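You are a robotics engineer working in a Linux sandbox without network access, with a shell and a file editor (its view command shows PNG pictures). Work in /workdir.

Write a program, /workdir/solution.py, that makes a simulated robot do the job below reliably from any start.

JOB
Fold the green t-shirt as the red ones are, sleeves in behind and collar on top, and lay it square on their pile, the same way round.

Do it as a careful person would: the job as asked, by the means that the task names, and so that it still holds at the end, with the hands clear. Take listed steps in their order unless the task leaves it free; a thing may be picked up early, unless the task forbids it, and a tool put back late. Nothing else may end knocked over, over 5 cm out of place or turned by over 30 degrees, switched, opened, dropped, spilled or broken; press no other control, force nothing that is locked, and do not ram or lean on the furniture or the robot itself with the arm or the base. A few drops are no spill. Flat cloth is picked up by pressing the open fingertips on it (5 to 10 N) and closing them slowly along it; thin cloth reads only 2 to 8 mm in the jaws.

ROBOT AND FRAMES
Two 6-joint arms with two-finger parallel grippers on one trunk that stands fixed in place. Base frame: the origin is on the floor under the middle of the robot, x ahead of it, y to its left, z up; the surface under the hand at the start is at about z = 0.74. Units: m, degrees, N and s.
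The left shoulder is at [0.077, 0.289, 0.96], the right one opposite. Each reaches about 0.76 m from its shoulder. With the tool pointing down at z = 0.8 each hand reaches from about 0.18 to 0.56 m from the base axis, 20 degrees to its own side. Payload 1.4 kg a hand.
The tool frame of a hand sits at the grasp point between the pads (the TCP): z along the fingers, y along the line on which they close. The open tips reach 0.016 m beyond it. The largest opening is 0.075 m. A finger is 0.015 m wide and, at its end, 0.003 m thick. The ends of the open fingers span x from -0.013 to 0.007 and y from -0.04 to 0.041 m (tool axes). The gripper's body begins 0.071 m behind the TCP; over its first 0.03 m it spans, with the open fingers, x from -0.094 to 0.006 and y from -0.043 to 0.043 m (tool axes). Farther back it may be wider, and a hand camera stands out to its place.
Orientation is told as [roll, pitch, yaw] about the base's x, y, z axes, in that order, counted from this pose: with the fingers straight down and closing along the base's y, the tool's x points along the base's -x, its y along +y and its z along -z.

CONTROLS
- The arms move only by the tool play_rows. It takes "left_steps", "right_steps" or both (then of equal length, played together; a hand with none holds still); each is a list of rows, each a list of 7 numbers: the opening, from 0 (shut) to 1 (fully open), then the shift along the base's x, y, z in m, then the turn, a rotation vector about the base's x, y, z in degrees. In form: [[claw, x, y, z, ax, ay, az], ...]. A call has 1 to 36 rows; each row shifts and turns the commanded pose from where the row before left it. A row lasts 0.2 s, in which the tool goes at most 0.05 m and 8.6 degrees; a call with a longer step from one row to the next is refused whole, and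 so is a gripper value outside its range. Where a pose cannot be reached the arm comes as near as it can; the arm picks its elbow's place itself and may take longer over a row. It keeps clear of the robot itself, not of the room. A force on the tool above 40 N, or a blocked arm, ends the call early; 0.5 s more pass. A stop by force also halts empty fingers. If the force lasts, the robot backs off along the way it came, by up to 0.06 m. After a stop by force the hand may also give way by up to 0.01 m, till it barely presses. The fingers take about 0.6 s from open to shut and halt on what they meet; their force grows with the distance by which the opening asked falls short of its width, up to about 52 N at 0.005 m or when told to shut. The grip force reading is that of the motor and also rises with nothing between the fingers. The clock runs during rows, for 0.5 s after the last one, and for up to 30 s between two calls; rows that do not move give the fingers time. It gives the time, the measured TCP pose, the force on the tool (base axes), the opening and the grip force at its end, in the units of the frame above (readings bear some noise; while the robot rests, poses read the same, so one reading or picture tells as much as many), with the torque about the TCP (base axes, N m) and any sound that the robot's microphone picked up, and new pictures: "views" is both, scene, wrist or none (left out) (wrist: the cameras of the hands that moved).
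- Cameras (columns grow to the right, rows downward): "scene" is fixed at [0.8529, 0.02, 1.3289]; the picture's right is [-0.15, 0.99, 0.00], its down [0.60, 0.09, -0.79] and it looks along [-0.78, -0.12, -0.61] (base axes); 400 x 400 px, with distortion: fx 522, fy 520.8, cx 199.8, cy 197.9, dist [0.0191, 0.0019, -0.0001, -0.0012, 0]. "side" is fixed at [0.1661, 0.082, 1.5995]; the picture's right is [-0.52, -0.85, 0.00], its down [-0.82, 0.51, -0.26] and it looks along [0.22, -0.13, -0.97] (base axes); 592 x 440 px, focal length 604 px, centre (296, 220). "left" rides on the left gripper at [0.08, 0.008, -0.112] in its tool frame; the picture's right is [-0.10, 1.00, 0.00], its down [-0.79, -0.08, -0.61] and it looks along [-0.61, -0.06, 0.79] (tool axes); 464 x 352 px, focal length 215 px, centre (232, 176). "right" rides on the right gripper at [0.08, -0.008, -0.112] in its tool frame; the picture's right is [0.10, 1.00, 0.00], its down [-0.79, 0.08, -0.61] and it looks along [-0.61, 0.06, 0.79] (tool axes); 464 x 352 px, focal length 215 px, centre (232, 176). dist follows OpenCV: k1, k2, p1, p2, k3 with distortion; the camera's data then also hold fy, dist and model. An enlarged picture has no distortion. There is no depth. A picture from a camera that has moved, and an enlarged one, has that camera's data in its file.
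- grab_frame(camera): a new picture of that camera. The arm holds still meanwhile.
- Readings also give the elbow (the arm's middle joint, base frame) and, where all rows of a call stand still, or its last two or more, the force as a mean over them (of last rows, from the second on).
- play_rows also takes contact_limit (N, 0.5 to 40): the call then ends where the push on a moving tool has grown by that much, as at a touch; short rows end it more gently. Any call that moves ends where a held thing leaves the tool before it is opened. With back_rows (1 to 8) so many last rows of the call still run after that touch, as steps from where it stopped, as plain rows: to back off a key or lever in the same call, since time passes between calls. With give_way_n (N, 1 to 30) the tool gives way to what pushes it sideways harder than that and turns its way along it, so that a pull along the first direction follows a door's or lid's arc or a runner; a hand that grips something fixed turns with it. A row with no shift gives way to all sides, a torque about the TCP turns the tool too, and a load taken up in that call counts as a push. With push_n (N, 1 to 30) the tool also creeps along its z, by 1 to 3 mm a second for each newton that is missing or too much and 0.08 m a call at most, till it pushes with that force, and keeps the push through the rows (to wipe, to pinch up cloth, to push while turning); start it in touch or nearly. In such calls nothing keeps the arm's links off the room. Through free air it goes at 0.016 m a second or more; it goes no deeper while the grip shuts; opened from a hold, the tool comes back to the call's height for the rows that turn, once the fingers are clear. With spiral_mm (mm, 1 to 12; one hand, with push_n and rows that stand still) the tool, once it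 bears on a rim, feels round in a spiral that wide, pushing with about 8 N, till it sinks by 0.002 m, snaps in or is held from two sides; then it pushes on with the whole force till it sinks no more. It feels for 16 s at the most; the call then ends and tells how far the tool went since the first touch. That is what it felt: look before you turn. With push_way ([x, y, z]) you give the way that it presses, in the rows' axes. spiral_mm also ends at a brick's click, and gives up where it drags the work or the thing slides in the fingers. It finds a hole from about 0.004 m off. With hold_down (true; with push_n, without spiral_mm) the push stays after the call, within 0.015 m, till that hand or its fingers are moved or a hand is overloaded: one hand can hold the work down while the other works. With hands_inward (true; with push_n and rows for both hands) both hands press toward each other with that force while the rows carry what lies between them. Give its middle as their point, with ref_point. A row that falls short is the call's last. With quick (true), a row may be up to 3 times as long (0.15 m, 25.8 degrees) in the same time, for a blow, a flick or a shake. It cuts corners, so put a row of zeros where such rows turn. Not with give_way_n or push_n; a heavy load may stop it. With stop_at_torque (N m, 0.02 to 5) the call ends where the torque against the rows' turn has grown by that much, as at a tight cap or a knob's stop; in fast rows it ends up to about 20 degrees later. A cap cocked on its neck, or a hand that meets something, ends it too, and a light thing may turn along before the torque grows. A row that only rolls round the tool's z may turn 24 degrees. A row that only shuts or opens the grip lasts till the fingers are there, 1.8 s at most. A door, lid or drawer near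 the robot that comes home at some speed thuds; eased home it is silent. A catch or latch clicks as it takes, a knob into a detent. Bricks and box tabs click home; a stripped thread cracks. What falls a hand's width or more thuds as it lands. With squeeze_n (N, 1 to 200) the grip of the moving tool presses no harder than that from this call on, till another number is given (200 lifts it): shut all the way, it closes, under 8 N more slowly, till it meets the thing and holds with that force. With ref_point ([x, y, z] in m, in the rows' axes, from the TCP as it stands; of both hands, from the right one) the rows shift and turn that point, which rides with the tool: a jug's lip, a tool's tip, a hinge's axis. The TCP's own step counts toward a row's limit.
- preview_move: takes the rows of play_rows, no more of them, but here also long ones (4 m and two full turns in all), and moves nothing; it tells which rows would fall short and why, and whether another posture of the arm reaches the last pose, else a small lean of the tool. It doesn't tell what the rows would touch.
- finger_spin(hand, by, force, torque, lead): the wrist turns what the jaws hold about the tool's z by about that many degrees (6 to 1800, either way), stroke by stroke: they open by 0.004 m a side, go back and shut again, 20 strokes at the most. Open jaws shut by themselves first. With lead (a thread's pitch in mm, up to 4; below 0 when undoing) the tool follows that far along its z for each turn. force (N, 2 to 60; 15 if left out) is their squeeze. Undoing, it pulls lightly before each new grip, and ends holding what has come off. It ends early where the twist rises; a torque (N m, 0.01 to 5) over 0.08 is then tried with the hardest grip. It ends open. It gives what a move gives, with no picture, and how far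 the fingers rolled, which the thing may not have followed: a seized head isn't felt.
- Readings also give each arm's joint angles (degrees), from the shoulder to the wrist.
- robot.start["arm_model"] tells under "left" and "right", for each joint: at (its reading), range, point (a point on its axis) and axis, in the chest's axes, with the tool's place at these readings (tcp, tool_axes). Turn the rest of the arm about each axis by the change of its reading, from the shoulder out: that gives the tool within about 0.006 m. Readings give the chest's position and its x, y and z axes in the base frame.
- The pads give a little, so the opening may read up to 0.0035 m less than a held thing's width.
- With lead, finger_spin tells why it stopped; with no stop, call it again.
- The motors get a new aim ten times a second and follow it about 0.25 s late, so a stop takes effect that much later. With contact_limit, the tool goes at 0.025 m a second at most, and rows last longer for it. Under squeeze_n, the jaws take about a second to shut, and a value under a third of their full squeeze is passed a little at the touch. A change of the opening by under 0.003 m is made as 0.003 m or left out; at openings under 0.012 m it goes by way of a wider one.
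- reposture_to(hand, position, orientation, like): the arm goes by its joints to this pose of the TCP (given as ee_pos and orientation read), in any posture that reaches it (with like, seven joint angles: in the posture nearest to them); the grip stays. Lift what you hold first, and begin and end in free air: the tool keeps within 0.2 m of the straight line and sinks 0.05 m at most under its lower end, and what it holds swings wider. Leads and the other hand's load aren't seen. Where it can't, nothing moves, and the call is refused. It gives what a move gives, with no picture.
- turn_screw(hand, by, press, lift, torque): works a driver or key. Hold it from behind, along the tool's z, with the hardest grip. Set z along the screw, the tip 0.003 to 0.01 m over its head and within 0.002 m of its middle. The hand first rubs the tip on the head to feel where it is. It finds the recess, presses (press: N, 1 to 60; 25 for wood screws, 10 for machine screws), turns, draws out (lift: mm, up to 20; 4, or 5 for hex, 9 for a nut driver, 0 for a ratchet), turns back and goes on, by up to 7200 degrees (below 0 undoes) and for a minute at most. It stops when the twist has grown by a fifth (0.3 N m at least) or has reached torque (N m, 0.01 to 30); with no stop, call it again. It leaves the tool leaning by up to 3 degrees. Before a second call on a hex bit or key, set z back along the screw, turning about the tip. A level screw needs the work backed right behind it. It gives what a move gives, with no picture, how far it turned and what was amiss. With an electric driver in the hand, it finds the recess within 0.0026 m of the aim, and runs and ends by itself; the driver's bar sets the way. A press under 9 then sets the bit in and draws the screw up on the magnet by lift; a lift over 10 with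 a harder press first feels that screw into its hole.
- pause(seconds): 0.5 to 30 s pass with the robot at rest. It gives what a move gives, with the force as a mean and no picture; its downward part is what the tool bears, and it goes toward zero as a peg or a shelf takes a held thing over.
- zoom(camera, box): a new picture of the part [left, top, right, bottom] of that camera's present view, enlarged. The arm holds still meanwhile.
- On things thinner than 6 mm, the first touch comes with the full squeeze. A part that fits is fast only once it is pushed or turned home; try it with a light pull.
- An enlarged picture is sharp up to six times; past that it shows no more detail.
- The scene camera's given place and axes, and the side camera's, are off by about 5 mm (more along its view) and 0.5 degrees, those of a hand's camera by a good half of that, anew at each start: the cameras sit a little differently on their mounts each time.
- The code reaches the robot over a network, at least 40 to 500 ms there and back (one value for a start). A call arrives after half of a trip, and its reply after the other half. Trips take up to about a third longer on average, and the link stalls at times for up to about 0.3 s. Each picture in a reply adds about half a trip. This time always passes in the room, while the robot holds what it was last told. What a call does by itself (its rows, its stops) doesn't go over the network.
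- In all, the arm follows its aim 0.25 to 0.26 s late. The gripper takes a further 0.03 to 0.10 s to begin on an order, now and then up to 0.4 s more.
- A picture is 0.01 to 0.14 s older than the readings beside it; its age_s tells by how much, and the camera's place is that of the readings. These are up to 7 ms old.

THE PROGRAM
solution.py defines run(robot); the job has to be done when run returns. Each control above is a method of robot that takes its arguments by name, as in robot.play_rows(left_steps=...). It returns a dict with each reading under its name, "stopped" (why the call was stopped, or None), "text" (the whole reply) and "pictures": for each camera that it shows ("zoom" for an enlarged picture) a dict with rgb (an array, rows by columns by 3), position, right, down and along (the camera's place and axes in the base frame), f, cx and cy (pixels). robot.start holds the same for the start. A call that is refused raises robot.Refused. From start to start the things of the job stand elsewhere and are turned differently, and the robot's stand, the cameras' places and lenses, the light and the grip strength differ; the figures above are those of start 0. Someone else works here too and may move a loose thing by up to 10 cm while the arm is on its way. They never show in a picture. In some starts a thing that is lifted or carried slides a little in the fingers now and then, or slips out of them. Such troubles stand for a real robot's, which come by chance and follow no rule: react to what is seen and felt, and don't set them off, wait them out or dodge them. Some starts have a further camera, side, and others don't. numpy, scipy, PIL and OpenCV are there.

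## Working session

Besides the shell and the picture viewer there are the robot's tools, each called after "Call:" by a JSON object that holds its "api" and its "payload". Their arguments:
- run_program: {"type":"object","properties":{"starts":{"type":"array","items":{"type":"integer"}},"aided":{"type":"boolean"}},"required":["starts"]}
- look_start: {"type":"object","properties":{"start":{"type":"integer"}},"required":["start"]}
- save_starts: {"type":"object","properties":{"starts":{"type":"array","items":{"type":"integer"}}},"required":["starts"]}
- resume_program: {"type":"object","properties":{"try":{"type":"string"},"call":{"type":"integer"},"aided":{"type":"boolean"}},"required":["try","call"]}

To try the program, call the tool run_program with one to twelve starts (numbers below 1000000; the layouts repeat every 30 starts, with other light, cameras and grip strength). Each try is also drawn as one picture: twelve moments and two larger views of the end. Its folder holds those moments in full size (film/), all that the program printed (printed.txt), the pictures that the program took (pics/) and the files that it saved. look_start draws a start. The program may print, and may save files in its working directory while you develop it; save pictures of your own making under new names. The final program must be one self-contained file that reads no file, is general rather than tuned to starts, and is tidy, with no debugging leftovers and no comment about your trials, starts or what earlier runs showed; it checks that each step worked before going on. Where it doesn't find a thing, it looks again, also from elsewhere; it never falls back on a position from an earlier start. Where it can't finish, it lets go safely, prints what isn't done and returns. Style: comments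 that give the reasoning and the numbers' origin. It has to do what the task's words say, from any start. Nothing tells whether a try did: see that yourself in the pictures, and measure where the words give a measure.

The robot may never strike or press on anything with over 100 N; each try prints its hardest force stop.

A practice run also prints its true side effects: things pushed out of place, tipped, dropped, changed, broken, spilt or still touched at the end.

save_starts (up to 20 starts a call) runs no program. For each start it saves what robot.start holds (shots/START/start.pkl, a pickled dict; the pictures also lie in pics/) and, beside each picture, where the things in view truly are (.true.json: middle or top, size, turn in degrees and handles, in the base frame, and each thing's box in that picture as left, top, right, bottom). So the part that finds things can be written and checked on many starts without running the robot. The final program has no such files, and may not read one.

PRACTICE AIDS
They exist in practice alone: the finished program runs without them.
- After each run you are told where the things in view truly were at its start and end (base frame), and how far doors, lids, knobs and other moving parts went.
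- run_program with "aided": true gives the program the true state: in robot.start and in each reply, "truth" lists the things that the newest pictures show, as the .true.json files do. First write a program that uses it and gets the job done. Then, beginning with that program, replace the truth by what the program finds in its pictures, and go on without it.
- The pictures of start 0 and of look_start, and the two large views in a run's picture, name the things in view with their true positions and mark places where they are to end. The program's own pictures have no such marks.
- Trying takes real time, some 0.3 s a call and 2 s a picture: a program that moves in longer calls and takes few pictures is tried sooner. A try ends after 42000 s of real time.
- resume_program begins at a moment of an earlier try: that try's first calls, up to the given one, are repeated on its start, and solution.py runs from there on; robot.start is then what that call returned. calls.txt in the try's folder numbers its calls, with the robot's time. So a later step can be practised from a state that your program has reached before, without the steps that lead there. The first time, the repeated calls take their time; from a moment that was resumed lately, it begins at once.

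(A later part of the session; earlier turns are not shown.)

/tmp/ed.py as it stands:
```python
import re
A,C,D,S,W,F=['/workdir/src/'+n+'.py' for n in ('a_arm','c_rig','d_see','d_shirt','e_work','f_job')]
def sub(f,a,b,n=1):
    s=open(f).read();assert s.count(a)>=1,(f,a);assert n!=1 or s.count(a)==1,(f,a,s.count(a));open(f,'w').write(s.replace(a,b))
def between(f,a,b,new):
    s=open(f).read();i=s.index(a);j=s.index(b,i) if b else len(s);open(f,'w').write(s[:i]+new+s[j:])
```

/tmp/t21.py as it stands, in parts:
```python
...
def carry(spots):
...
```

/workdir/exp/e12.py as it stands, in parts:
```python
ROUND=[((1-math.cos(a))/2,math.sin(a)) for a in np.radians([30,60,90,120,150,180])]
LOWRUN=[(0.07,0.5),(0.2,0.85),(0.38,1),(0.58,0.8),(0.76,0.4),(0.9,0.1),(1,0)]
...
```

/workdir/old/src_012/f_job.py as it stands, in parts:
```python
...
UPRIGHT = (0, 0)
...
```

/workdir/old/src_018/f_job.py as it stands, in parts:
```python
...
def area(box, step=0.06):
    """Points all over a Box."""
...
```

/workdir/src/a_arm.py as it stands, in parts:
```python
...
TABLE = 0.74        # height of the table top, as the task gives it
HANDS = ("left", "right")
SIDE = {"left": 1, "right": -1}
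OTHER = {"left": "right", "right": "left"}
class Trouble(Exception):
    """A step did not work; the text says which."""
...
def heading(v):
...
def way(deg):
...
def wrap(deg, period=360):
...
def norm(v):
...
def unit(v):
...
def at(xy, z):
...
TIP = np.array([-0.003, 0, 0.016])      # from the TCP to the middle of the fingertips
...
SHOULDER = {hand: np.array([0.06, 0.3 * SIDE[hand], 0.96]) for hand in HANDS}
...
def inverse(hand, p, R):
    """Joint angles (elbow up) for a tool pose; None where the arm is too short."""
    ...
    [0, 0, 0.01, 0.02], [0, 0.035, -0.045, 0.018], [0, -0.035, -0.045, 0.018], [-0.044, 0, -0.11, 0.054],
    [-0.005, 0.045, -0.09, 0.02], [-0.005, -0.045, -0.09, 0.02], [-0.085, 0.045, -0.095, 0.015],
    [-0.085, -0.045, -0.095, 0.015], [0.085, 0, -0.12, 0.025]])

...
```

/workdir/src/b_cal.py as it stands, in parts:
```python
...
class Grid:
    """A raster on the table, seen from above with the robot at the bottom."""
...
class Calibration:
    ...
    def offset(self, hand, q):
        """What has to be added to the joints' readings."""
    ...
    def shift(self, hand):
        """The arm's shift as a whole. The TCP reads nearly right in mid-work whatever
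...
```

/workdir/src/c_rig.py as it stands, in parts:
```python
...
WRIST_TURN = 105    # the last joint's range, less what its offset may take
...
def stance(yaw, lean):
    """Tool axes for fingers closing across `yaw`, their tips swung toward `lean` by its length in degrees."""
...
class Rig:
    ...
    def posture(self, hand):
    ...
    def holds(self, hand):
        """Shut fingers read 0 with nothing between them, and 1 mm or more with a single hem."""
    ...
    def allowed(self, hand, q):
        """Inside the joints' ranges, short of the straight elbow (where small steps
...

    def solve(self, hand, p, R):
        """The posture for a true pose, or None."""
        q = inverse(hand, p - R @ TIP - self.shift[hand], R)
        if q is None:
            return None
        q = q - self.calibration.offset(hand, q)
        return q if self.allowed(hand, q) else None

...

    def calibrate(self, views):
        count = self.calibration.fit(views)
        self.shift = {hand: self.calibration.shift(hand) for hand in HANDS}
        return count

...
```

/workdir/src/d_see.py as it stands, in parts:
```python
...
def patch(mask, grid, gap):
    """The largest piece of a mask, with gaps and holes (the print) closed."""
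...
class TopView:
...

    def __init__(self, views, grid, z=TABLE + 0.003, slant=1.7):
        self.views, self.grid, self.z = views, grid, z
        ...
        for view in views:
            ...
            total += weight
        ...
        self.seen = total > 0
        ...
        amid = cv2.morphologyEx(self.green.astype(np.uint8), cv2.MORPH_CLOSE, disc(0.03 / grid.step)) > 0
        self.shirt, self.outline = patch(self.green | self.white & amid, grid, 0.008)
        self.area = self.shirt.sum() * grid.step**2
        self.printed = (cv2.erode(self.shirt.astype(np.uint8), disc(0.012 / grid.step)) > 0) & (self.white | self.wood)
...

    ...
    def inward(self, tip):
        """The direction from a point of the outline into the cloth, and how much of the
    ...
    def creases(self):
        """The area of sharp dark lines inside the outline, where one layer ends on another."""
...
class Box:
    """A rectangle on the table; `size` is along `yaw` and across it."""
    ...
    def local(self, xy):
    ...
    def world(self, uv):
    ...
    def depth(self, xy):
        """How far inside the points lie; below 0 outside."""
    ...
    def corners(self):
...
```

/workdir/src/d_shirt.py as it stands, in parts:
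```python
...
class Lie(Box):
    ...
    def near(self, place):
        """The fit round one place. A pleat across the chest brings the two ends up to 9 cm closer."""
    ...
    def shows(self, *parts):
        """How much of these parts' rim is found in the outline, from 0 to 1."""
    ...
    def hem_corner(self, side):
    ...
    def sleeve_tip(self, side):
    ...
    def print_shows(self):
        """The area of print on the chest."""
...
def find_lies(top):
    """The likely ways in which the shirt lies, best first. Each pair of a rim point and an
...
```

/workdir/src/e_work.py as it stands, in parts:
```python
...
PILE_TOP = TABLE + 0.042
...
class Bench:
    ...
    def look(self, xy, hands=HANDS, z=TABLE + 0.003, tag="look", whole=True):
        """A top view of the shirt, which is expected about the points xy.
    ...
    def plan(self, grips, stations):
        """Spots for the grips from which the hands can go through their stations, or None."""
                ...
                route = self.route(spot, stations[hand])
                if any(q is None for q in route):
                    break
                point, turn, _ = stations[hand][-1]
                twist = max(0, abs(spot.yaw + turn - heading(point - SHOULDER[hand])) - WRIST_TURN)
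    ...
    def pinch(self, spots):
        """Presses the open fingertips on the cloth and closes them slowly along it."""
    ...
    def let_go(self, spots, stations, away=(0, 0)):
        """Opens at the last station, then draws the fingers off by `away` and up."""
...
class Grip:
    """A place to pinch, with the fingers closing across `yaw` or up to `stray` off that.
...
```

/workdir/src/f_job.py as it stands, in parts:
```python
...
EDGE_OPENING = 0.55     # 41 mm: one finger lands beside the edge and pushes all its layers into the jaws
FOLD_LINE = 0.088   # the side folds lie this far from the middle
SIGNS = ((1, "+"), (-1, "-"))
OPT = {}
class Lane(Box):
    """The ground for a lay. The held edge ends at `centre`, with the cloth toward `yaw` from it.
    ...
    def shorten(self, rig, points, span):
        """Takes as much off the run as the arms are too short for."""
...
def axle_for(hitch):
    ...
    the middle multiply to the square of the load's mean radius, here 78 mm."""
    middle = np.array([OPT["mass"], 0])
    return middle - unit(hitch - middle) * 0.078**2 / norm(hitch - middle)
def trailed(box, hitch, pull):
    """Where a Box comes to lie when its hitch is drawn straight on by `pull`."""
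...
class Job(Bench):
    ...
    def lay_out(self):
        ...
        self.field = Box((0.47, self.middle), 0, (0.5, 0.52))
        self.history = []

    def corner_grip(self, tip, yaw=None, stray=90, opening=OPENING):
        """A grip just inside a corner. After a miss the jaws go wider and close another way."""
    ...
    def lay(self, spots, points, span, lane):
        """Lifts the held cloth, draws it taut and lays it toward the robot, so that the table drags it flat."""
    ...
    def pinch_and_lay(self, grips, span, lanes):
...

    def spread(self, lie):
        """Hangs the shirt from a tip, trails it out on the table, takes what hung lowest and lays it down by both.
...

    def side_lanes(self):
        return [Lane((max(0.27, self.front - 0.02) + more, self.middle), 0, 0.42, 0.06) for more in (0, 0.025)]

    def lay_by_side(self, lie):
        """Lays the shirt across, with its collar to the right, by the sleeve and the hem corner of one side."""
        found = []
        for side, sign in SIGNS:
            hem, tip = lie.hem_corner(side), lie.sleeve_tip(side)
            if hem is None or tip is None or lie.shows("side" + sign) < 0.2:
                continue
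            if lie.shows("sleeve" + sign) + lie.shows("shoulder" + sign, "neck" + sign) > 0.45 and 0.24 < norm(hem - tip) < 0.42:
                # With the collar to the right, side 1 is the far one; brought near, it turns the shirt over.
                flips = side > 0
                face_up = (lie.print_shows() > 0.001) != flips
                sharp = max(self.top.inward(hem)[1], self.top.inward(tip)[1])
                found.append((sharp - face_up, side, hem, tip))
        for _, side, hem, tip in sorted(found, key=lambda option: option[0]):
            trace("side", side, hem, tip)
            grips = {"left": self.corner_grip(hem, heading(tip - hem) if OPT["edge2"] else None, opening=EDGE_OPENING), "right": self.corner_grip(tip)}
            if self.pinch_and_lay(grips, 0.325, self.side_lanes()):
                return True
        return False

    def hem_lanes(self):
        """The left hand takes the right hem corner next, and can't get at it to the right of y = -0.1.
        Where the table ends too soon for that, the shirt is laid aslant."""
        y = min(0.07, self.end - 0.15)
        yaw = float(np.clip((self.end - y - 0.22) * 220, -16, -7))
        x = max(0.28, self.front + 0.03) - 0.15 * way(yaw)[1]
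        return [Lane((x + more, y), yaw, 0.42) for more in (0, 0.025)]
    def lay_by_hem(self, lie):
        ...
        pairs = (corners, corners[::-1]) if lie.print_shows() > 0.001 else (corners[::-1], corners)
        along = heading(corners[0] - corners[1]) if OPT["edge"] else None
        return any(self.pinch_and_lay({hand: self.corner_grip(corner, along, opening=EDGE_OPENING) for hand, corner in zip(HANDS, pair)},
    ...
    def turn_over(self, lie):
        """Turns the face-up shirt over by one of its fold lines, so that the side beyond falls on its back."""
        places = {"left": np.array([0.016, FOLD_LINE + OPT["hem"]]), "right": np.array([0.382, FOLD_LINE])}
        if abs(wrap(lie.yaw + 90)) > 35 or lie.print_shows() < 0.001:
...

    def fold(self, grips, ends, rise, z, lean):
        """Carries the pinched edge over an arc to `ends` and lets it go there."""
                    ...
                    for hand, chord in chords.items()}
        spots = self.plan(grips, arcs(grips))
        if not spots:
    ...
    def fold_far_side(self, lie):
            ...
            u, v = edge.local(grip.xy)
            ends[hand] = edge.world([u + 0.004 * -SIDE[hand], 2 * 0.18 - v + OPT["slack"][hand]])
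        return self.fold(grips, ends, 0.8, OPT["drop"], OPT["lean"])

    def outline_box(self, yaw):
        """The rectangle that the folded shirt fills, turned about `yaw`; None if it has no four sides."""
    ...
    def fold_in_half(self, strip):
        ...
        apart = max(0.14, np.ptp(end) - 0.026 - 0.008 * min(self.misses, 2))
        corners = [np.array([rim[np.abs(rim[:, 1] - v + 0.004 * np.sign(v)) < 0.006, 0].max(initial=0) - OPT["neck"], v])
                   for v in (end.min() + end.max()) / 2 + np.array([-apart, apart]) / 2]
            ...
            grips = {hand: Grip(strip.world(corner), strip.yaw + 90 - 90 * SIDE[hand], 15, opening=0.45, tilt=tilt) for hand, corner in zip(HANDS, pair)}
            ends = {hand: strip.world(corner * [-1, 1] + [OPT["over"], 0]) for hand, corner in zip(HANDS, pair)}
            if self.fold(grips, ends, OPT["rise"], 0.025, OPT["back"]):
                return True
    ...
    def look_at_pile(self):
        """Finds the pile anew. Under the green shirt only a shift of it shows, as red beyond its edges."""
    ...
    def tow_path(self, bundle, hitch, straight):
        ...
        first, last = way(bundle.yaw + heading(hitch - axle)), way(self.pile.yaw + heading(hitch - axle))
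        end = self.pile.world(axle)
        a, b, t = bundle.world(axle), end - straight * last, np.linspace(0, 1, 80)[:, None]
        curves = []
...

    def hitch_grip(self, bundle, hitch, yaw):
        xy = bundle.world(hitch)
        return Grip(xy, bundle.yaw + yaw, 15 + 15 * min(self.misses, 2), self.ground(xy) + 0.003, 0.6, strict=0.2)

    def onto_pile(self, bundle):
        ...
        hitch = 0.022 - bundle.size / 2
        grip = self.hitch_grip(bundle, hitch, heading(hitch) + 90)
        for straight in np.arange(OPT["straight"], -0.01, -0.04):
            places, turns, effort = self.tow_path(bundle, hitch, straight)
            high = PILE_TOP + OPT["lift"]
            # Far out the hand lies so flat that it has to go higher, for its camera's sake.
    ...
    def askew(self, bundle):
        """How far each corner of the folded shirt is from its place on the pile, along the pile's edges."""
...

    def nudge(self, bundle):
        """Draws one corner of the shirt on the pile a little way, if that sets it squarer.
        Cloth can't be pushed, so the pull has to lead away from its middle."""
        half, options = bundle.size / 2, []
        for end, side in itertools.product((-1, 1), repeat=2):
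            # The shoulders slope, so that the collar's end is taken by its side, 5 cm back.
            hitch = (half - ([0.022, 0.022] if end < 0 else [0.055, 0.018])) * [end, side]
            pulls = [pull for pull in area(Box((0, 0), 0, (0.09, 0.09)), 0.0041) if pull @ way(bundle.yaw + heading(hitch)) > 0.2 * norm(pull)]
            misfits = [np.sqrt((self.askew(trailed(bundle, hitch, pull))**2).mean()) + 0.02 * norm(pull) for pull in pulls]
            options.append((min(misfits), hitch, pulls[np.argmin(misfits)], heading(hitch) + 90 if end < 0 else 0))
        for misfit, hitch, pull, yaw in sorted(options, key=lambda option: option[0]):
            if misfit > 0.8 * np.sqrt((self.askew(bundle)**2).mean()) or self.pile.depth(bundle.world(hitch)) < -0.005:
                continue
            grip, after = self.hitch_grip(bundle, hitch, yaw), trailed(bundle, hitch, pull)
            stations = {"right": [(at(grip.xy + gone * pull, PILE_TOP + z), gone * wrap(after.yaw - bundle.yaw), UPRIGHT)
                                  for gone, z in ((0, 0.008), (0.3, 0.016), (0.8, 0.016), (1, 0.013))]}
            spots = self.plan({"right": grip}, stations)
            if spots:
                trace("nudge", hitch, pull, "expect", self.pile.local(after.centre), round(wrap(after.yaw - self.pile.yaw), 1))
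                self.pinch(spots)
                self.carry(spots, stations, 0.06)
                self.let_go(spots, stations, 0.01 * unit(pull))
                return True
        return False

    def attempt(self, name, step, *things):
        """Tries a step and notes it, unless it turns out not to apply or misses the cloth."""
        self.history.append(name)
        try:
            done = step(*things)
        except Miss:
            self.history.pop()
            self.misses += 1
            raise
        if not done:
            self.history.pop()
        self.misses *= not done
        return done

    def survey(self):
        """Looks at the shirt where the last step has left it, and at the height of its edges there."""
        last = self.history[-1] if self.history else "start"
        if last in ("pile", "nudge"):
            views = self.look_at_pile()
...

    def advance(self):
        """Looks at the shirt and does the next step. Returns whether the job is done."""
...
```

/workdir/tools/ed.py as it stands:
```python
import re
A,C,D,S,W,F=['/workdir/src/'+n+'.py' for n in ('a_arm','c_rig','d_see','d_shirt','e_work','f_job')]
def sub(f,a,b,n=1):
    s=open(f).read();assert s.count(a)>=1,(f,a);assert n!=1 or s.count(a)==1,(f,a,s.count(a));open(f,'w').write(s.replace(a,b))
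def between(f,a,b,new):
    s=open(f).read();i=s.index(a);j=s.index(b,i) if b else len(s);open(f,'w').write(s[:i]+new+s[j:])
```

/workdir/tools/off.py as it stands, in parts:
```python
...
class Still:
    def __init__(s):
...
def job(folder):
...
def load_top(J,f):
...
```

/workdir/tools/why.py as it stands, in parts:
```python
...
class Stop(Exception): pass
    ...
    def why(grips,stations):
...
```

```bash
cd /workdir; cp -r src old/src_019
cat > /tmp/e.py <<'E'
exec(open('/workdir/tools/ed.py').read())
sub(A,"[-0.085, 0.045, -0.095, 0.015],\n    [-0.085, -0.045, -0.095, 0.015]","[-0.085, 0.045, -0.095, 0.011],\n    [-0.085, -0.045, -0.095, 0.011]")
between(C,"    def solve(self, hand, p, R):","    def calibrate(",'''    def solve(self, hand, p, R, bend=0):
        """The posture for a true pose, with the elbow at `bend` or more; or None."""
        q = inverse(hand, p - R @ TIP - self.shift[hand], R)
        if q is None:
            return None
        q = q - self.calibration.offset(hand, q)
        return q if q[2] >= bend and self.allowed(hand, q) else None

    def least_tilt(self, hand, p, axes, least, most, bend=0):
        """The least tilt for which `axes(tilt)` can be had at p, with its posture."""
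        step = 8
        for tilt in np.r_[np.arange(least, most, step), most]:
            q = self.solve(hand, p, axes(tilt), bend)
            if q is not None:
                while tilt > least and step > 1:
                    step /= 2
                    less = self.solve(hand, p, axes(tilt - step), bend)
                    tilt, q = (tilt, q) if less is None else (tilt - step, less)
                return tilt, q
        return None, None

    def reach(self, hand, p, yaw, lean=(0, 0)):
        """A posture for carrying, or None. `yaw` and `lean` are kept as far as the arm allows:
        far off the tips have to swing outward, and close to the robot inward. High up, where the
        hands move fast, the elbow stays bent if it can: a straight one makes friction read as force."""
        bends = (46, 0) if p[2] > TABLE + 0.2 else (0,)
        q = self.solve(hand, p, stance(yaw, lean), bends[0])
        if q is not None:
            return q
        out = heading(p - SHOULDER[hand])
        twist = np.clip(yaw - out, -WRIST_TURN, WRIST_TURN)
        for less, share, bend, most in itertools.product((0, 25), (1, 0.6, 0) if any(lean) else (0,), bends, (110, -30)):
            yaw, swing = out + twist - less * np.sign(twist), way(out) * np.sign(most)
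            q = self.least_tilt(hand, p, lambda tilt: stance(yaw, np.multiply(lean, share) + tilt * swing), 0, abs(most), bend)[1]
            if q is not None:
                return q
        return None

''')
sub(W,'''                if any(q is None for q in route):
                    break
                point, turn, _''','''                if any(q is None for q in route):
                    continue
                point, turn, _''')
sub(D,"def __init__(self, views, grid, z=TABLE + 0.003, slant=1.7):","def __init__(self, views, grid, z=TABLE + 0.003, slant=1.7):")
sub(D,'''        self.shirt, self.outline = patch(self.green | self.white & amid, grid, 0.008)
''','''        # Round the thick edge of the folded shirt the print runs out of sight, and leaves wide gaps.
        self.shirt, self.outline = patch(self.green | self.white & amid, grid, 0.045 if z > TABLE + 0.01 else 0.008)
''')
E
python3 /tmp/e.py
cat > /tmp/t22.py <<'E'
exec(open('/workdir/tools/off.py').read())
for run,ss in (('019',(0,4,5,8,13,17,1,12,27)),('018',(15,24,1,9,5,8,13))):
  for s in ss:
    J=job(f'/workdir/runs/{run}_start{s}');J.grid=Grid((0.45,-.2),(.42,.75),.003)
    for f in sorted(glob.glob(f'/workdir/runs/{run}_start{s}/tr_*_after_[hpn][aiu]*.pkl')+glob.glob(f'/workdir/runs/{run}_start{s}/tr_*_end.pkl')):
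        top=load_top(J,f)
        if not len(top.rim): continue
        b=J.outline_box(90 if 'half' in f else 0)
        if b is None: print(run,s,f[-18:],None);continue
        d=b.depth(top.rim);pr=b.local(top.grid.xy[top.printed]);wh=b.local(top.grid.xy[top.printed&top.white])
        u=b.local(top.rim)
        print(run,s,f[-18:-4],'yaw %.1f'%b.yaw,b.size,'ext',np.ptp(u,axis=0),'out %.3f in %.3f fill %.2f'%(-d.min(),d.max(),top.area/np.prod(np.ptp(u,axis=0))),'cr %.1f'%(top.creases()*1e4),'print %.0f'%(len(pr)*.09),'white',len(wh),(wh.mean(0)+[b.size[0]/2,0]) if len(wh) else '')
E
python3 /tmp/t22.py
```

```text
019 0 137_after_half yaw 92.6 [0.184 0.178] ext [0.189 0.181] out 0.004 in 0.010 fill 0.97 cr 11.5 print 44 white 139 [0.074 0.014]
019 0 153_after_pile yaw 7.6 [0.195 0.174] ext [0.205 0.18 ] out 0.006 in 0.008 fill 0.95 cr 0.0 print 42 white 128 [0.068 0.005]
019 0 62_after_nudge yaw 5.3 [0.195 0.176] ext [0.205 0.182] out 0.008 in 0.008 fill 0.94 cr 1.1 print 41 white 119 [0.067 0.002]
019 0 71_after_nudge yaw 4.5 [0.193 0.182] ext [0.204 0.187] out 0.008 in 0.010 fill 0.94 cr 1.7 print 40 white 110 [0.068 0.001]
019 4 139_after_half yaw 91.5 [0.205 0.184] ext [0.22  0.188] out 0.013 in 0.013 fill 0.93 cr 0.3 print 46 white 176 [0.072 0.009]
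019 4 155_after_pile yaw 7.5 [0.202 0.182] ext [0.211 0.186] out 0.008 in 0.009 fill 0.95 cr 0.5 print 44 white 196 [0.066 0.   ]
019 4 64_after_nudge yaw 6.9 [0.198 0.187] ext [0.212 0.201] out 0.011 in 0.010 fill 0.90 cr 1.8 print 40 white 163 [ 0.066 -0.005]
019 4 73_after_nudge yaw 1.9 [0.192 0.201] ext [0.209 0.214] out 0.014 in 0.015 fill 0.88 cr 6.3 print 34 white 129 [ 0.065 -0.02 ]
019 4 82_after_nudge yaw 3.3 [0.195 0.207] ext [0.215 0.221] out 0.012 in 0.020 fill 0.85 cr 5.0 print 38 white 160 [ 0.063 -0.02 ]
019 5 138_after_half yaw 83.7 [0.207 0.185] ext [0.214 0.194] out 0.007 in 0.009 fill 0.94 cr 18.0 print 36 white 138 [0.053 0.011]
019 5 152_after_pile yaw 2.8 [0.211 0.184] ext [0.215 0.187] out 0.003 in 0.008 fill 0.98 cr 0.4 print 39 white 153 [0.047 0.003]
019 8 136_after_half yaw 87.0 [0.207 0.186] ext [0.215 0.192] out 0.005 in 0.005 fill 0.96 cr 16.4 print 42 white 182 [0.047 0.011]
019 8 152_after_pile yaw -4.8 [0.207 0.2  ] ext [0.214 0.21 ] out 0.006 in 0.012 fill 0.93 cr 2.9 print 37 white 176 [ 0.038 -0.002]
019 8 61_after_nudge yaw 1.0 [0.212 0.196] ext [0.219 0.206] out 0.006 in 0.011 fill 0.94 cr 5.1 print 37 white 170 [0.037 0.008]
019 8 70_after_nudge yaw -0.6 [0.217 0.205] ext [0.223 0.21 ] out 0.005 in 0.016 fill 0.94 cr 4.5 print 35 white 170 [0.035 0.002]
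019 8 79_after_nudge yaw -0.4 [0.218 0.202] ext [0.221 0.21 ] out 0.005 in 0.015 fill 0.95 cr 5.3 print 36 white 171 [0.036 0.003]
019 13 142_after_half yaw 92.9 [0.188 0.182] ext [0.197 0.186] out 0.006 in 0.005 fill 0.97 cr 19.2 print 43 white 143 [0.067 0.017]
019 13 158_after_pile yaw 7.0 [0.199 0.183] ext [0.215 0.186] out 0.014 in 0.012 fill 0.93 cr 1.2 print 40 white 145 [0.062 0.008]
019 13 67_after_nudge yaw 5.4 [0.196 0.187] ext [0.211 0.192] out 0.011 in 0.008 fill 0.93 cr 4.2 print 34 white 115 [0.063 0.001]
019 13 76_after_nudge yaw 3.5 [0.192 0.19 ] ext [0.212 0.195] out 0.016 in 0.009 fill 0.91 cr 5.3 print 35 white 123 [ 0.063 -0.005]
019 13 85_after_nudge yaw 0.6 [0.192 0.192] ext [0.209 0.2  ] out 0.014 in 0.011 fill 0.90 cr 11.1 print 35 white 130 [ 0.065 -0.005]
019 17 144_after_half yaw 87.6 [0.207 0.182] ext [0.213 0.194] out 0.010 in 0.008 fill 0.93 cr 9.7 print 40 white 134 [0.046 0.01 ]
019 17 158_after_pile yaw 0.5 [0.206 0.186] ext [0.216 0.195] out 0.006 in 0.019 fill 0.92 cr 5.1 print 36 white 133 [ 0.034 -0.001]
019 17 65_after_nudge yaw 2.1 [0.213 0.188] ext [0.227 0.192] out 0.008 in 0.012 fill 0.93 cr 3.3 print 36 white 141 [0.033 0.008]
019 17 72_after_nudge yaw -2.1 [0.216 0.19 ] ext [0.226 0.194] out 0.005 in 0.015 fill 0.94 cr 3.4 print 34 white 129 [0.032 0.003]
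019 17 79_after_nudge yaw 1.1 [0.22  0.188] ext [0.232 0.193] out 0.007 in 0.013 fill 0.93 cr 3.1 print 34 white 126 [0.031 0.008]
019 1 150_after_half yaw 88.8 [0.2   0.189] ext [0.21  0.194] out 0.007 in 0.013 fill 0.94 cr 27.8 print 29 white 21 [0.043 0.026]
019 12 141_after_half yaw 93.0 [0.191 0.176] ext [0.196 0.183] out 0.005 in 0.004 fill 0.96 cr 16.8 print 39 white 45 [0.072 0.019]
019 27 152_after_half yaw 90.0 [0.187 0.176] ext [0.195 0.19 ] out 0.009 in 0.011 fill 0.91 cr 6.2 print 42 white 97 [0.065 0.026]
018 15 154_after_half yaw 88.6 [0.21  0.207] ext [0.226 0.215] out 0.013 in 0.022 fill 0.87 cr 2.3 print 38 white 154 [0.076 0.036]
018 15 t15/tr_179_end yaw 4.2 [0.219 0.201] ext [0.231 0.207] out 0.009 in 0.018 fill 0.92 cr 0.3 print 43 white 164 [0.082 0.032]
018 24 140_after_half yaw 77.5 [0.172 0.194] ext [0.183 0.203] out 0.007 in 0.007 fill 0.93 cr 7.8 print 36 white 229 [0.078 0.013]
018 24 t24/tr_174_end yaw 22.8 [0.196 0.188] ext [0.211 0.203] out 0.012 in 0.023 fill 0.85 cr 2.0 print 48 white 184 [0.086 0.002]
018 1 137_after_half yaw 86.9 [0.176 0.19 ] ext [0.19  0.202] out 0.010 in 0.009 fill 0.89 cr 17.4 print 32 white 60 [0.091 0.019]
018 1 rt1/tr_166_end yaw 14.6 [0.205 0.192] ext [0.221 0.202] out 0.011 in 0.028 fill 0.86 cr 2.4 print 43 white 0 
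018 9 198_after_half yaw 92.4 [0.183 0.199] ext [0.197 0.207] out 0.011 in 0.010 fill 0.91 cr 14.0 print 40 white 344 [0.058 0.   ]
018 9 rt9/tr_223_end yaw 12.4 [0.212 0.192] ext [0.219 0.199] out 0.006 in 0.014 fill 0.94 cr 1.0 print 49 white 277 [0.072 0.003]
018 5 138_after_half yaw 85.4 [0.225 0.201] ext [0.24 0.21] out 0.011 in 0.033 fill 0.89 cr 1.7 print 42 white 148 [0.089 0.028]
018 5 rt5/tr_167_end yaw 4.6 [0.212 0.188] ext [0.229 0.194] out 0.013 in 0.012 fill 0.91 cr 0.2 print 44 white 169 [0.086 0.013]
018 8 151_after_half yaw 84.3 [0.196 0.211] ext [0.207 0.225] out 0.010 in 0.026 fill 0.88 cr 9.4 print 55 white 317 [0.062 0.009]
018 8 rt8/tr_180_end yaw 11.2 [0.214 0.215] ext [0.227 0.232] out 0.013 in 0.027 fill 0.85 cr 6.9 print 56 white 337 [0.066 0.004]
018 13 185_after_half yaw 86.4 [0.218 0.19 ] ext [0.232 0.206] out 0.012 in 0.027 fill 0.88 cr 2.1 print 46 white 164 [0.089 0.023]
018 13 t13/tr_212_end yaw 12.8 [0.209 0.187] ext [0.227 0.193] out 0.013 in 0.022 fill 0.89 cr 0.5 print 43 white 148 [0.079 0.001]
```

```bash
cd /workdir; python3 tools/rows.py 019 230 8 12 27 | head; cp v/a.png v/b.png; python3 tools/tops.py v/a.png 6 300 'runs/019_start1/tr_1[5-9]*_trail.pkl' 'runs/019_start12/tr_1[4-9]*_trail.pkl' 'runs/019_start27/tr_1[5-9]*_trail.pkl' 'runs/019_start27/tr_193*' 'runs/019_start12/tr_189*'; python3 -c "
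import cv2,numpy as np
a=cv2.imread('/workdir/v/a.png');b=cv2.imread('/workdir/v/b.png');w=min(a.shape[1],b.shape[1]);cv2.imwrite('/workdir/v/a.png',np.vstack([b[:,:w],a[:,:w]]))"
```

```text
(no output)
```

View /workdir/v/a.png

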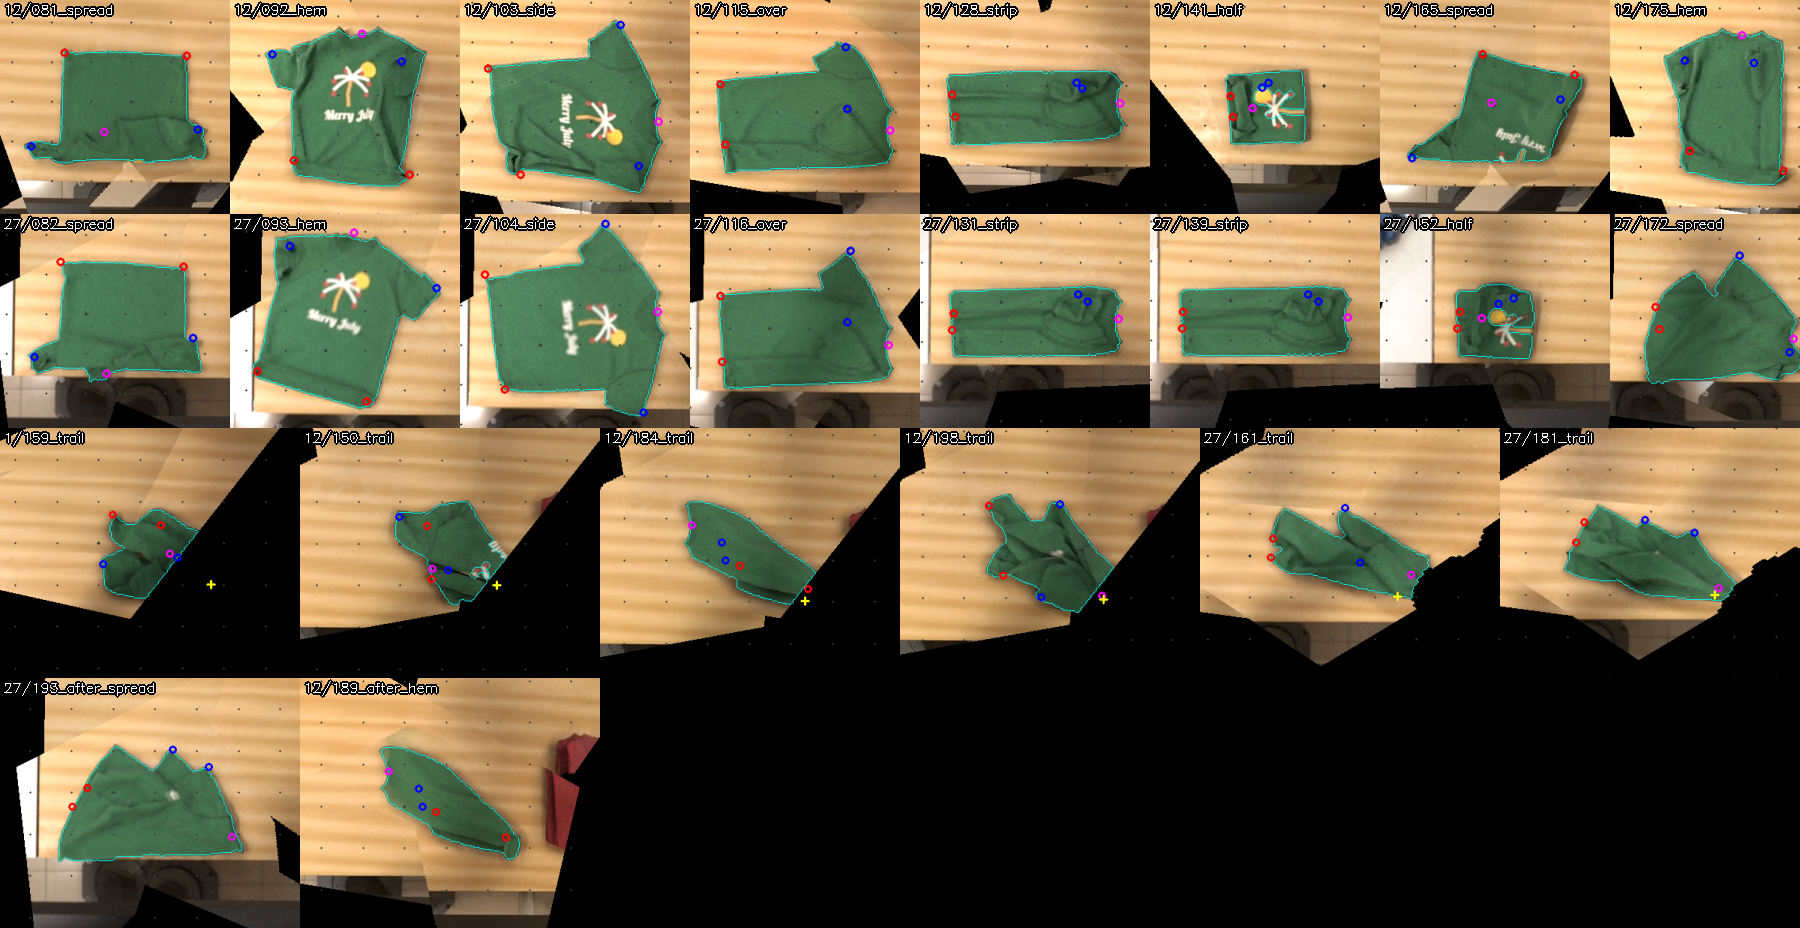

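```bash
cd /workdir; cat > /tmp/e.py <<'E'
exec(open('/workdir/tools/ed.py').read())
between(F,"    def spread(self, lie):","    def side_lanes(",'''    def tips(self, lie):
        """Places to hang the shirt from, best first. A sleeve is best of all."""
        top, last = self.top, self.last()
        reach = norm(top.rim - top.grid.xy[top.shirt].mean(0))
        tips = top.rim[[k for k in np.argsort(-reach) if reach[k] >= np.roll(reach, 8 - k)[:17].max()]]
        if last in ("half", "pile", "nudge") and top.printed.any():
            # By its fold, where the print is, the shirt would stay folded.
            tips = tips[np.argsort(-norm(tips - top.grid.xy[top.printed].mean(0)))]
        elif self.history:
            # The near tips were held last and would give the same lay again; the far ones hung lowest.
            tips = tips[np.argsort(-tips[:, 0])]
        sleeves = [lie.sleeve_tip(side) for side, sign in SIGNS if lie.merit > 0.5 and lie.shows("sleeve" + sign, "shoulder" + sign) > 0.5]
        if last == "strip":
            sleeves = [top.rim.mean(0) + [0, -0.1]]     # they lie on top, halfway to the collar
        tips = [tip for tip in sleeves if tip is not None] + list(tips)
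        return np.roll(tips, -(self.repeats("spread") // 2 + self.misses // 2), axis=0)

    def spread(self, tips):
        """Hangs the shirt from a tip, trails it out on the table, takes what hung lowest and lays it down by both.
        Below a sleeve hangs the other sleeve or the opposite hem corner, and both lay the shirt open."""
        rig = self.rig
        choices = [(hand, tip) for some in (tips[:3], tips[3:]) for hand in HANDS[::-1] for tip in some]
        for hand, tip in choices:
            grip = self.corner_grip(tip)
            high, end = self.field.world(np.array([[0.05, -0.11], [-0.17, 0.27]]) * [1, SIDE[hand]])
            up = [(point, 0, UPRIGHT) for point in (at(grip.xy, grip.z + 0.08), at((grip.xy + high) / 2, TABLE + 0.3), at(high, TABLE + 0.53))]
            down = [(at(high + (end - high) * gone, TABLE + z), 0, UPRIGHT) for gone, z in ((0.1, 0.42), (0.25, 0.3), (0.5, 0.21), (0.75, 0.15), (1, 0.1))]
            spots = self.plan({hand: grip}, {hand: up + down})
            if spots:
                break
        else:
            raise Trouble("the shirt lies out of reach")
        other, along = OTHER[hand], unit(end - high)
        self.pinch(spots)
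        self.carry(spots, {hand: up}, 0.35)
        self.carry(spots, {hand: down}, 0.3)
        for self.misses in range(3):
            top = self.look(area(Box(end - 0.31 * along, heading(along), (0.38, 0.26))), [other], tag="trail", whole=False)
            if not rig.holds(hand) or not len(top.rim):
                raise Trouble("the shirt has slipped out")
            low = top.rim[(norm(top.rim - end) * ((top.rim - end) @ along < 0)).argmax()]
            grip, span = self.corner_grip(low), norm(low - end)
            points = {hand: end, other: grip.xy}
            lane = Lane((max(0.27, self.front), self.middle), 0, 0.33)
            lane.shorten(rig, points, span)
            second = self.plan({other: grip}, {other: lane.stations(points, span)[0][other][:1]})
            if not second:
                break
            try:
                self.pinch(second)
            except Miss as miss:
                trace("MISS", miss)
                continue
            self.lay({**spots, **second}, points, span, lane)
            return True
        raise Trouble("the shirt's other end can't be taken")

''')
between(F,"    def lay_by_side(self, lie):","    def hem_lanes(",'''    def lay_by_side(self, lie):
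        """Lays the shirt across, with its collar to the right, by the hem corner and the sleeve of one side.
        The sleeve's tip may leave a pleat across the chest, and is far to reach; its root is the other choice."""
        found = []
        for side, sign in SIGNS:
            hem, tip = lie.hem_corner(side), lie.sleeve_tip(side)
            if hem is None or tip is None or lie.shows("side" + sign) < 0.2:
                continue
            # With the collar to the right, side 1 is the far one; brought near, it turns the shirt over.
            face_up = (lie.print_shows() > 0.001) != (side > 0)
            if lie.shows("sleeve" + sign) + lie.shows("shoulder" + sign, "neck" + sign) > 0.45 and 0.24 < norm(hem - tip) < 0.42:
                bad = max(self.top.inward(hem)[1], self.top.inward(tip)[1]) - face_up
                found.append((bad, hem, self.corner_grip(tip), 0.325))
                place = SLEEVE_ROOT * [1, side]
                fit = lie.near(place)
                if fit.share > 0.6:
                    root = Grip(fit.world(place), fit.yaw + 90 + 28 * side, 45, opening=EDGE_OPENING)
                    found.append((bad + 0.3 * (-1)**(self.repeats("side") + OPT["root"]), hem, root, 0.335))
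        for bad, hem, grip, span in sorted(found, key=lambda option: option[0]):
            trace("side", round(bad, 2), hem, grip.xy, span)
            grips = {"left": self.corner_grip(hem, heading(grip.xy - hem), opening=EDGE_OPENING), "right": grip}
            if self.pinch_and_lay(grips, span, self.side_lanes()):
                return True
        return False

''')
sub(F,'along = heading(corners[0] - corners[1]) if OPT["edge"] else None','along = heading(corners[0] - corners[1])')
sub(F,'FOLD_LINE + OPT["hem"]','FOLD_LINE + 0.022')
sub(F,'SIGNS = (','SLEEVE_ROOT = np.array([0.362, 0.155])      # just inside the shoulder\'s edge, in line with the side seam\nSIGNS = (')
between(F,"    def fold(self, grips, ends,","        spots = self.plan(grips, arcs(grips))",'''    def fold(self, grips, ends, arc, lean):
        """Carries the pinched edge over an arc to `ends` and lets it go there. The arc is
        given as pairs of the way gone and the height, both as shares of the whole way."""
        chords = {hand: ends[hand][:2] - grip.xy for hand, grip in grips.items()}
        travel = unit(sum(chords.values()))

        def arcs(starts):
            return {hand: [(at(starts[hand].xy + chord * gone, TABLE + (ends[hand][2] - TABLE) * min(1, 0.4 + 2 * gone) + norm(chord) * high), 0,
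                            grips[hand].tilt * way(grips[hand].yaw) - travel * lean * max(0, gone * 1.5 - 0.5))
                           for gone, high in arc]
                    for hand, chord in chords.items()}
''')
sub(F,'''            ends[hand] = edge.world([u + 0.004 * -SIDE[hand], 2 * 0.18 - v + OPT["slack"][hand]])
        return self.fold(grips, ends, 0.8, OPT["drop"], OPT["lean"])''','''            slack, drop = OPT["flap"][hand]
            ends[hand] = at(edge.world([u + 0.004 * -SIDE[hand], 2 * 0.182 - v + slack]), TABLE + drop)
        return self.fold(grips, ends, OPT["flap_arc"], OPT["lean"])''')
sub(F,'- OPT["neck"], v])','- 0.011, v])')
sub(F,'''ends = {hand: strip.world(corner * [-1, 1] + [OPT["over"], 0]) for hand, corner in zip(HANDS, pair)}
            if self.fold(grips, ends, OPT["rise"], 0.025, OPT["back"]):''','''ends = {hand: at(strip.world(corner * [-1, 1] + [OPT["over"], 0]), TABLE + OPT["drop"]) for hand, corner in zip(HANDS, pair)}
            if self.fold(grips, ends, OPT["arc"], 0):''')
sub(F,'middle = np.array([OPT["mass"], 0])','middle = np.array([0.012, 0])')
sub(F,'''        end = self.pile.world(axle)
''','''        end = self.pile.world(axle - [0.006, 0])    # the cloth stretches toward the collar as it settles
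''')
sub(F,'np.arange(OPT["straight"], -0.01, -0.04)','(0.12, 0.08, 0.04, 0)')
sub(F,'high = PILE_TOP + OPT["lift"]','high = PILE_TOP + 0.042')
between(F,"    def nudge(self, bundle):","    def attempt(",'''    def nudge(self, bundle):
        """Draws a corner of the fold a little way, if that sets the shirt squarer on the pile. Cloth can't be
        pushed, so the pull has to lead away from its middle. At the open end only the top would come along."""
        options = []
        for side in (-1, 1):
            hitch = (bundle.size / 2 - 0.022) * [-1, side]
            pulls = [pull for pull in area(Box((0, 0), 0, (0.09, 0.09)), 0.0041) if pull @ way(bundle.yaw + heading(hitch)) > 0.2 * norm(pull)]
            misfits = [np.sqrt((self.askew(trailed(bundle, hitch, pull))**2).mean()) + 0.02 * norm(pull) for pull in pulls]
            options.append((min(misfits), hitch, pulls[np.argmin(misfits)]))
        for misfit, hitch, pull in sorted(options, key=lambda option: option[0]):
            if misfit > 0.75 * np.sqrt((self.askew(bundle)**2).mean()) or self.pile.depth(bundle.world(hitch)) < -0.005:
                continue
            grip, after = self.hitch_grip(bundle, hitch), trailed(bundle, hitch, pull)
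            # The cloth stretches by some 5 mm before it slides.
            stations = {"right": [(at(grip.xy + gone * (pull + 0.005 * unit(pull)), PILE_TOP + z), gone * wrap(after.yaw - bundle.yaw), UPRIGHT)
                                  for gone, z in ((0, 0.008), (0.3, 0.016), (0.8, 0.016), (1, 0.013))]}
            spots = self.plan({"right": grip}, stations)
            if spots:
                trace("nudge", hitch, pull, "expect", self.pile.local(after.centre), round(wrap(after.yaw - self.pile.yaw), 1))
                self.pinch(spots)
                self.carry(spots, stations, 0.06)
                self.let_go(spots, stations, 0.01 * unit(pull))
                return True
        return False

    def fault(self, bundle):
        """What keeps the shirt on the pile from being neat, or None. The task allows 25 mm
        in size and place and 15 mm of sticking out; some of that is kept for errors of sight."""
        top = self.top
        chest = bundle.local(top.grid.xy[top.printed]).mean(0)
        trace("lies", self.pile.local(bundle.centre), round(wrap(bundle.yaw - self.pile.yaw), 1), bundle.size, "askew", np.abs(self.askew(bundle)).max().round(3),
              "out", -bundle.depth(top.rim).min().round(3), "fill", (top.area / bundle.size.prod()).round(2), "chest", chest, "creases", round(top.creases() * 1e4, 1))
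        checks = {"isn't of the pile's size": (np.abs(bundle.size - FOLDED) > 0.023).any(),
                  "isn't square on the pile": np.abs(self.pile.local(bundle.corners()) - Box((0, 0), 0, FOLDED).corners()).max() > 0.025,
                  "sticks out": bundle.depth(top.rim).min() < -0.014 or top.area < 0.88 * bundle.size.prod(),
                  "has its collar off the middle": abs(chest[1] + 0.01) > 0.022,
                  "isn't smooth": top.creases() > 0.0007}
        return next((text for text, found in checks.items() if found), None)

    def last(self):
        return self.history[-1] if self.history else "start"

    def repeats(self, name):
        """How often in a row that step has been the last."""
        return len(list(itertools.takewhile(name.__eq__, reversed(self.history))))

''')
sub(F,'''    def hitch_grip(self, bundle, hitch, yaw):
        xy = bundle.world(hitch)
        return Grip(xy, bundle.yaw + yaw,''','''    def hitch_grip(self, bundle, hitch):
        xy = bundle.world(hitch)
        return Grip(xy, bundle.yaw + heading(hitch) + 90,''')
sub(F,"self.hitch_grip(bundle, hitch, heading(hitch) + 90)","self.hitch_grip(bundle, hitch)")
sub(F,'''        last = self.history[-1] if self.history else "start"
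        if last in ("pile", "nudge"):''','''        last = self.last()
        if last in ("pile", "nudge"):''')
between(F,"    def advance(self):",None,'''    def advance(self, patient):
        """Looks at the shirt and does the next step; returns whether the job is over.
        As long as it is `patient`, it begins again with a shirt that hasn't come out neat."""
        last, top = self.last(), self.survey()
        if not len(top.rim):
            raise Trouble("the shirt is nowhere to be seen")
        keen = self.misses < 4
        bundle = self.bundle() if last in ("half", "pile", "nudge") else None
        if bundle and top.z > PILE_TOP:
            self.undone = self.fault(bundle)
            trace("fault", self.undone)
            amiss = np.abs(self.askew(bundle)).max() > 0.014 or bundle.size[0] < FOLDED[0] - 0.023
            if amiss and keen and self.repeats("nudge") < 3 and self.attempt("nudge", self.nudge, bundle):
                return False
            if not (self.undone and patient):
                return True
        elif bundle and keen:
            self.look_at_pile()
            if self.attempt("pile", self.onto_pile, bundle):
                return False
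        self.undone = "isn't folded and on the pile"
        strip = self.outline_box(-90) if last == "strip" and keen else None
        if strip and strip.size[0] > 0.38 and 0.155 < strip.size[1] < 0.21 and (top.creases() < 0.0009 or not patient):
            if self.attempt("half", self.fold_in_half, strip):
                return False
        lie = find_lies(top)[0]
        trace("lie", round(lie.merit, 2), round(lie.yaw), round(top.area, 3))
        steps = [("strip", self.fold_far_side)] * (last in ("over", "strip"))
        steps += [("over", self.turn_over)]
        # A step that has been repeated without laying the shirt out gives way to the next.
        steps += [("side", self.lay_by_side)] * (self.repeats("side") < 3 + int(lie.merit > 0.8))
        steps += [("hem", self.lay_by_hem)] * (self.repeats("hem") < 2)
        if not (keen and lie.merit > 0.35 and top.area > 0.05 and any(self.attempt(name, step, lie) for name, step in steps)):
            self.attempt("spread", self.spread, self.tips(lie))
        return False
''')
sub(F,'SIGNS = (','FOLDED = np.array([0.229, 0.189])           # a folded red shirt, from its fold to its collar\'s tips and across\nSIGNS = (')
sub(F,'''        self.history = []
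''','''        self.history = []
        self.undone = "isn't folded and on the pile"
''')
E
python3 /tmp/e.py; grep -n "OPT\[" src/f_job.py | cut -c1-150
cat > /tmp/t23.py <<'E'
exec(open('/workdir/tools/off.py').read())
for run,ss in (('019',(0,4,5,8,13,17,1,12,27)),('018',(15,24,1,9,5,8,13))):
  for s in ss:
    J=job(f'/workdir/runs/{run}_start{s}');J.grid=Grid((0.45,-.2),(.42,.75),.003)
    for f in sorted(glob.glob(f'/workdir/runs/{run}_start{s}/tr_*_after_[hpn][aiu]*.pkl')+glob.glob(f'/workdir/runs/{run}_start{s}/tr_*_end.pkl')):
        top=load_top(J,f)
        if not len(top.rim): continue
        trace=lambda *a,**k:0
        b=J.bundle()
        if b is None: print(run,s,f[-18:],None);continue
        h=wrap(heading(top.grid.xy[top.shirt].mean(0) - top.grid.xy[top.printed].mean(0))-b.yaw)
        if 'half' in f: print(run,s,f[-14:-4],round(b.yaw),'print off',round(h));continue
        trace=lambda *a,**k:print(run,s,f[-14:-4],round(h),*a[1:],end=' ')
        print(J.fault(b))
E
python3 /tmp/t23.py
```

```text
207:                    found.append((bad + 0.3 * (-1)**(self.repeats("side") + OPT["root"]), hem, root, 0.335))
298:            slack, drop = OPT["flap"][hand]
300:        return self.fold(grips, ends, OPT["flap_arc"], OPT["lean"])
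331:            ends = {hand: at(strip.world(corner * [-1, 1] + [OPT["over"], 0]), TABLE + OPT["drop"]) for hand, corner in zip(HANDS, pair)}
332:            if self.fold(grips, ends, OPT["arc"], 0):
019 0 after_half 93 print off -16
019 0 after_pile 13 [0.003 0.008] 7.6 [0.201 0.174] askew 0.022 out 0.004 fill 1.0 chest [-0.031 -0.007] creases 0.0 isn't of the pile's size
019 0 fter_nudge 20 [0.003 0.005] 5.3 [0.201 0.176] askew 0.015 out 0.004 fill 0.99 chest [-0.031 -0.01 ] creases 1.1 isn't of the pile's size
019 0 fter_nudge 23 [0.002 0.002] 4.5 [0.201 0.182] askew 0.011 out 0.003 fill 0.98 chest [-0.031 -0.012] creases 1.7 isn't of the pile's size
019 4 after_half 91 print off 8
019 4 after_pile 23 [0.002 0.008] 7.5 [0.208 0.182] askew 0.023 out 0.003 fill 0.99 chest [-0.035 -0.013] creases 0.5 isn't square on the pile
019 4 fter_nudge 29 [0.006 0.006] 6.9 [0.208 0.187] askew 0.019 out 0.011 fill 0.98 chest [-0.036 -0.019] creases 1.8 isn't square on the pile
019 4 fter_nudge 37 [ 0.007 -0.002] 9.3 [0.205 0.201] askew 0.025 out 0.009 fill 0.95 chest [-0.039 -0.026] creases 6.4 isn't of the pile's size
019 4 fter_nudge 37 [ 0.003 -0.004] 5.7 [0.207 0.207] askew 0.015 out 0.012 fill 0.95 chest [-0.043 -0.029] creases 5.0 None
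019 5 after_half 84 print off 2
019 5 after_pile 16 [0.003 0.004] 2.8 [0.212 0.184] askew 0.009 out 0.003 fill 1.01 chest [-0.053 -0.014] creases 0.4 None
019 8 after_half 87 print off 1
019 8 after_pile 18 [ 0.019 -0.001] -6.6 [0.21 0.2 ] askew 0.032 out 0.006 fill 0.99 chest [-0.06  -0.019] creases 2.8 isn't square on the pile
019 8 fter_nudge 9 [0.014 0.005] -0.8 [0.216 0.196] askew 0.016 out 0.006 fill 1.0 chest [-0.064 -0.011] creases 5.1 None
019 8 fter_nudge 13 [ 0.008 -0.   ] -2.4 [0.219 0.205] askew 0.013 out 0.005 fill 0.99 chest [-0.068 -0.016] creases 4.4 None
019 8 fter_nudge 13 [0.007 0.001] -2.2 [0.219 0.202] askew 0.011 out 0.005 fill 1.0 chest [-0.067 -0.016] creases 5.3 None
019 13 after_half 93 print off -16
019 13 after_pile 13 [0.006 0.015] 7.0 [0.209 0.183] askew 0.028 out 0.004 fill 0.98 chest [-0.04  -0.008] creases 1.2 isn't square on the pile
019 13 fter_nudge 20 [0.008 0.011] 5.4 [0.206 0.187] askew 0.021 out 0.004 fill 0.97 chest [-0.038 -0.012] creases 4.2 isn't square on the pile
019 13 fter_nudge 25 [0.01  0.007] 3.5 [0.206 0.19 ] askew 0.016 out 0.005 fill 0.96 chest [-0.04  -0.016] creases 5.3 isn't square on the pile
019 13 fter_nudge 27 [0.009 0.003] 0.6 [0.206 0.192] askew 0.01 out 0.005 fill 0.96 chest [-0.04  -0.018] creases 11.1 isn't smooth
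019 17 after_half 88 print off 6
019 17 after_pile 19 [ 0.015 -0.006] -1.7 [0.209 0.186] askew 0.017 out 0.006 fill 0.99 chest [-0.062 -0.019] creases 5.1 isn't square on the pile
019 17 fter_nudge 11 [ 0.011 -0.001] -0.1 [0.22  0.188] askew 0.011 out 0.006 fill 0.98 chest [-0.068 -0.01 ] creases 3.3 None
019 17 fter_nudge 13 [ 0.005 -0.004] -4.4 [0.218 0.19 ] askew 0.013 out 0.005 fill 0.99 chest [-0.068 -0.014] creases 3.4 None
019 17 fter_nudge 9 [ 0.002 -0.001] -1.1 [0.222 0.188] askew 0.004 out 0.007 fill 0.99 chest [-0.07 -0.01] creases 3.1 None
019 1 after_half 89 print off -7
019 12 after_half 93 print off 17
019 27 after_half 90 print off -16
018 15 after_half 86 print off -35
018 15 tr_179_end -36 [0.006 0.005] 3.6 [0.225 0.201] askew 0.012 out 0.003 fill 0.97 chest [-0.03  0.02] creases 0.4 has its collar off the middle
018 24 after_half -12 print off 33
018 24 tr_174_end 33 [0.011 0.016] 23.1 [0.199 0.187] askew 0.062 out 0.012 fill 0.98 chest [-0.014 -0.009] creases 2.0 isn't of the pile's size
018 1 after_half -3 print off 33
018 1 tr_166_end 31 [0.01  0.019] 14.6 [0.209 0.192] askew 0.048 out 0.011 fill 0.96 chest [-0.03  -0.017] creases 2.4 isn't square on the pile
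018 9 after_half 92 print off -3
018 9 tr_223_end 16 [0.018 0.026] 10.5 [0.215 0.192] askew 0.047 out 0.006 fill 0.99 chest [-0.021 -0.006] creases 1.0 isn't square on the pile
018 5 after_half 85 print off -31
018 5 tr_167_end -3 [0.005 0.005] 4.6 [0.222 0.188] askew 0.015 out 0.004 fill 0.97 chest [-0.027  0.001] creases 0.2 None
018 8 after_half 84 print off -20
018 8 tr_180_end 19 [0.024 0.003] 8.9 [0.221 0.215] askew 0.042 out 0.013 fill 0.95 chest [-0.024 -0.004] creases 6.9 isn't of the pile's size
018 13 after_half 86 print off -26
018 13 tr_212_end 22 [-0.007  0.026] 12.8 [0.219 0.187] askew 0.053 out 0.005 fill 0.95 chest [-0.033 -0.012] creases 0.5 isn't square on the pile
```

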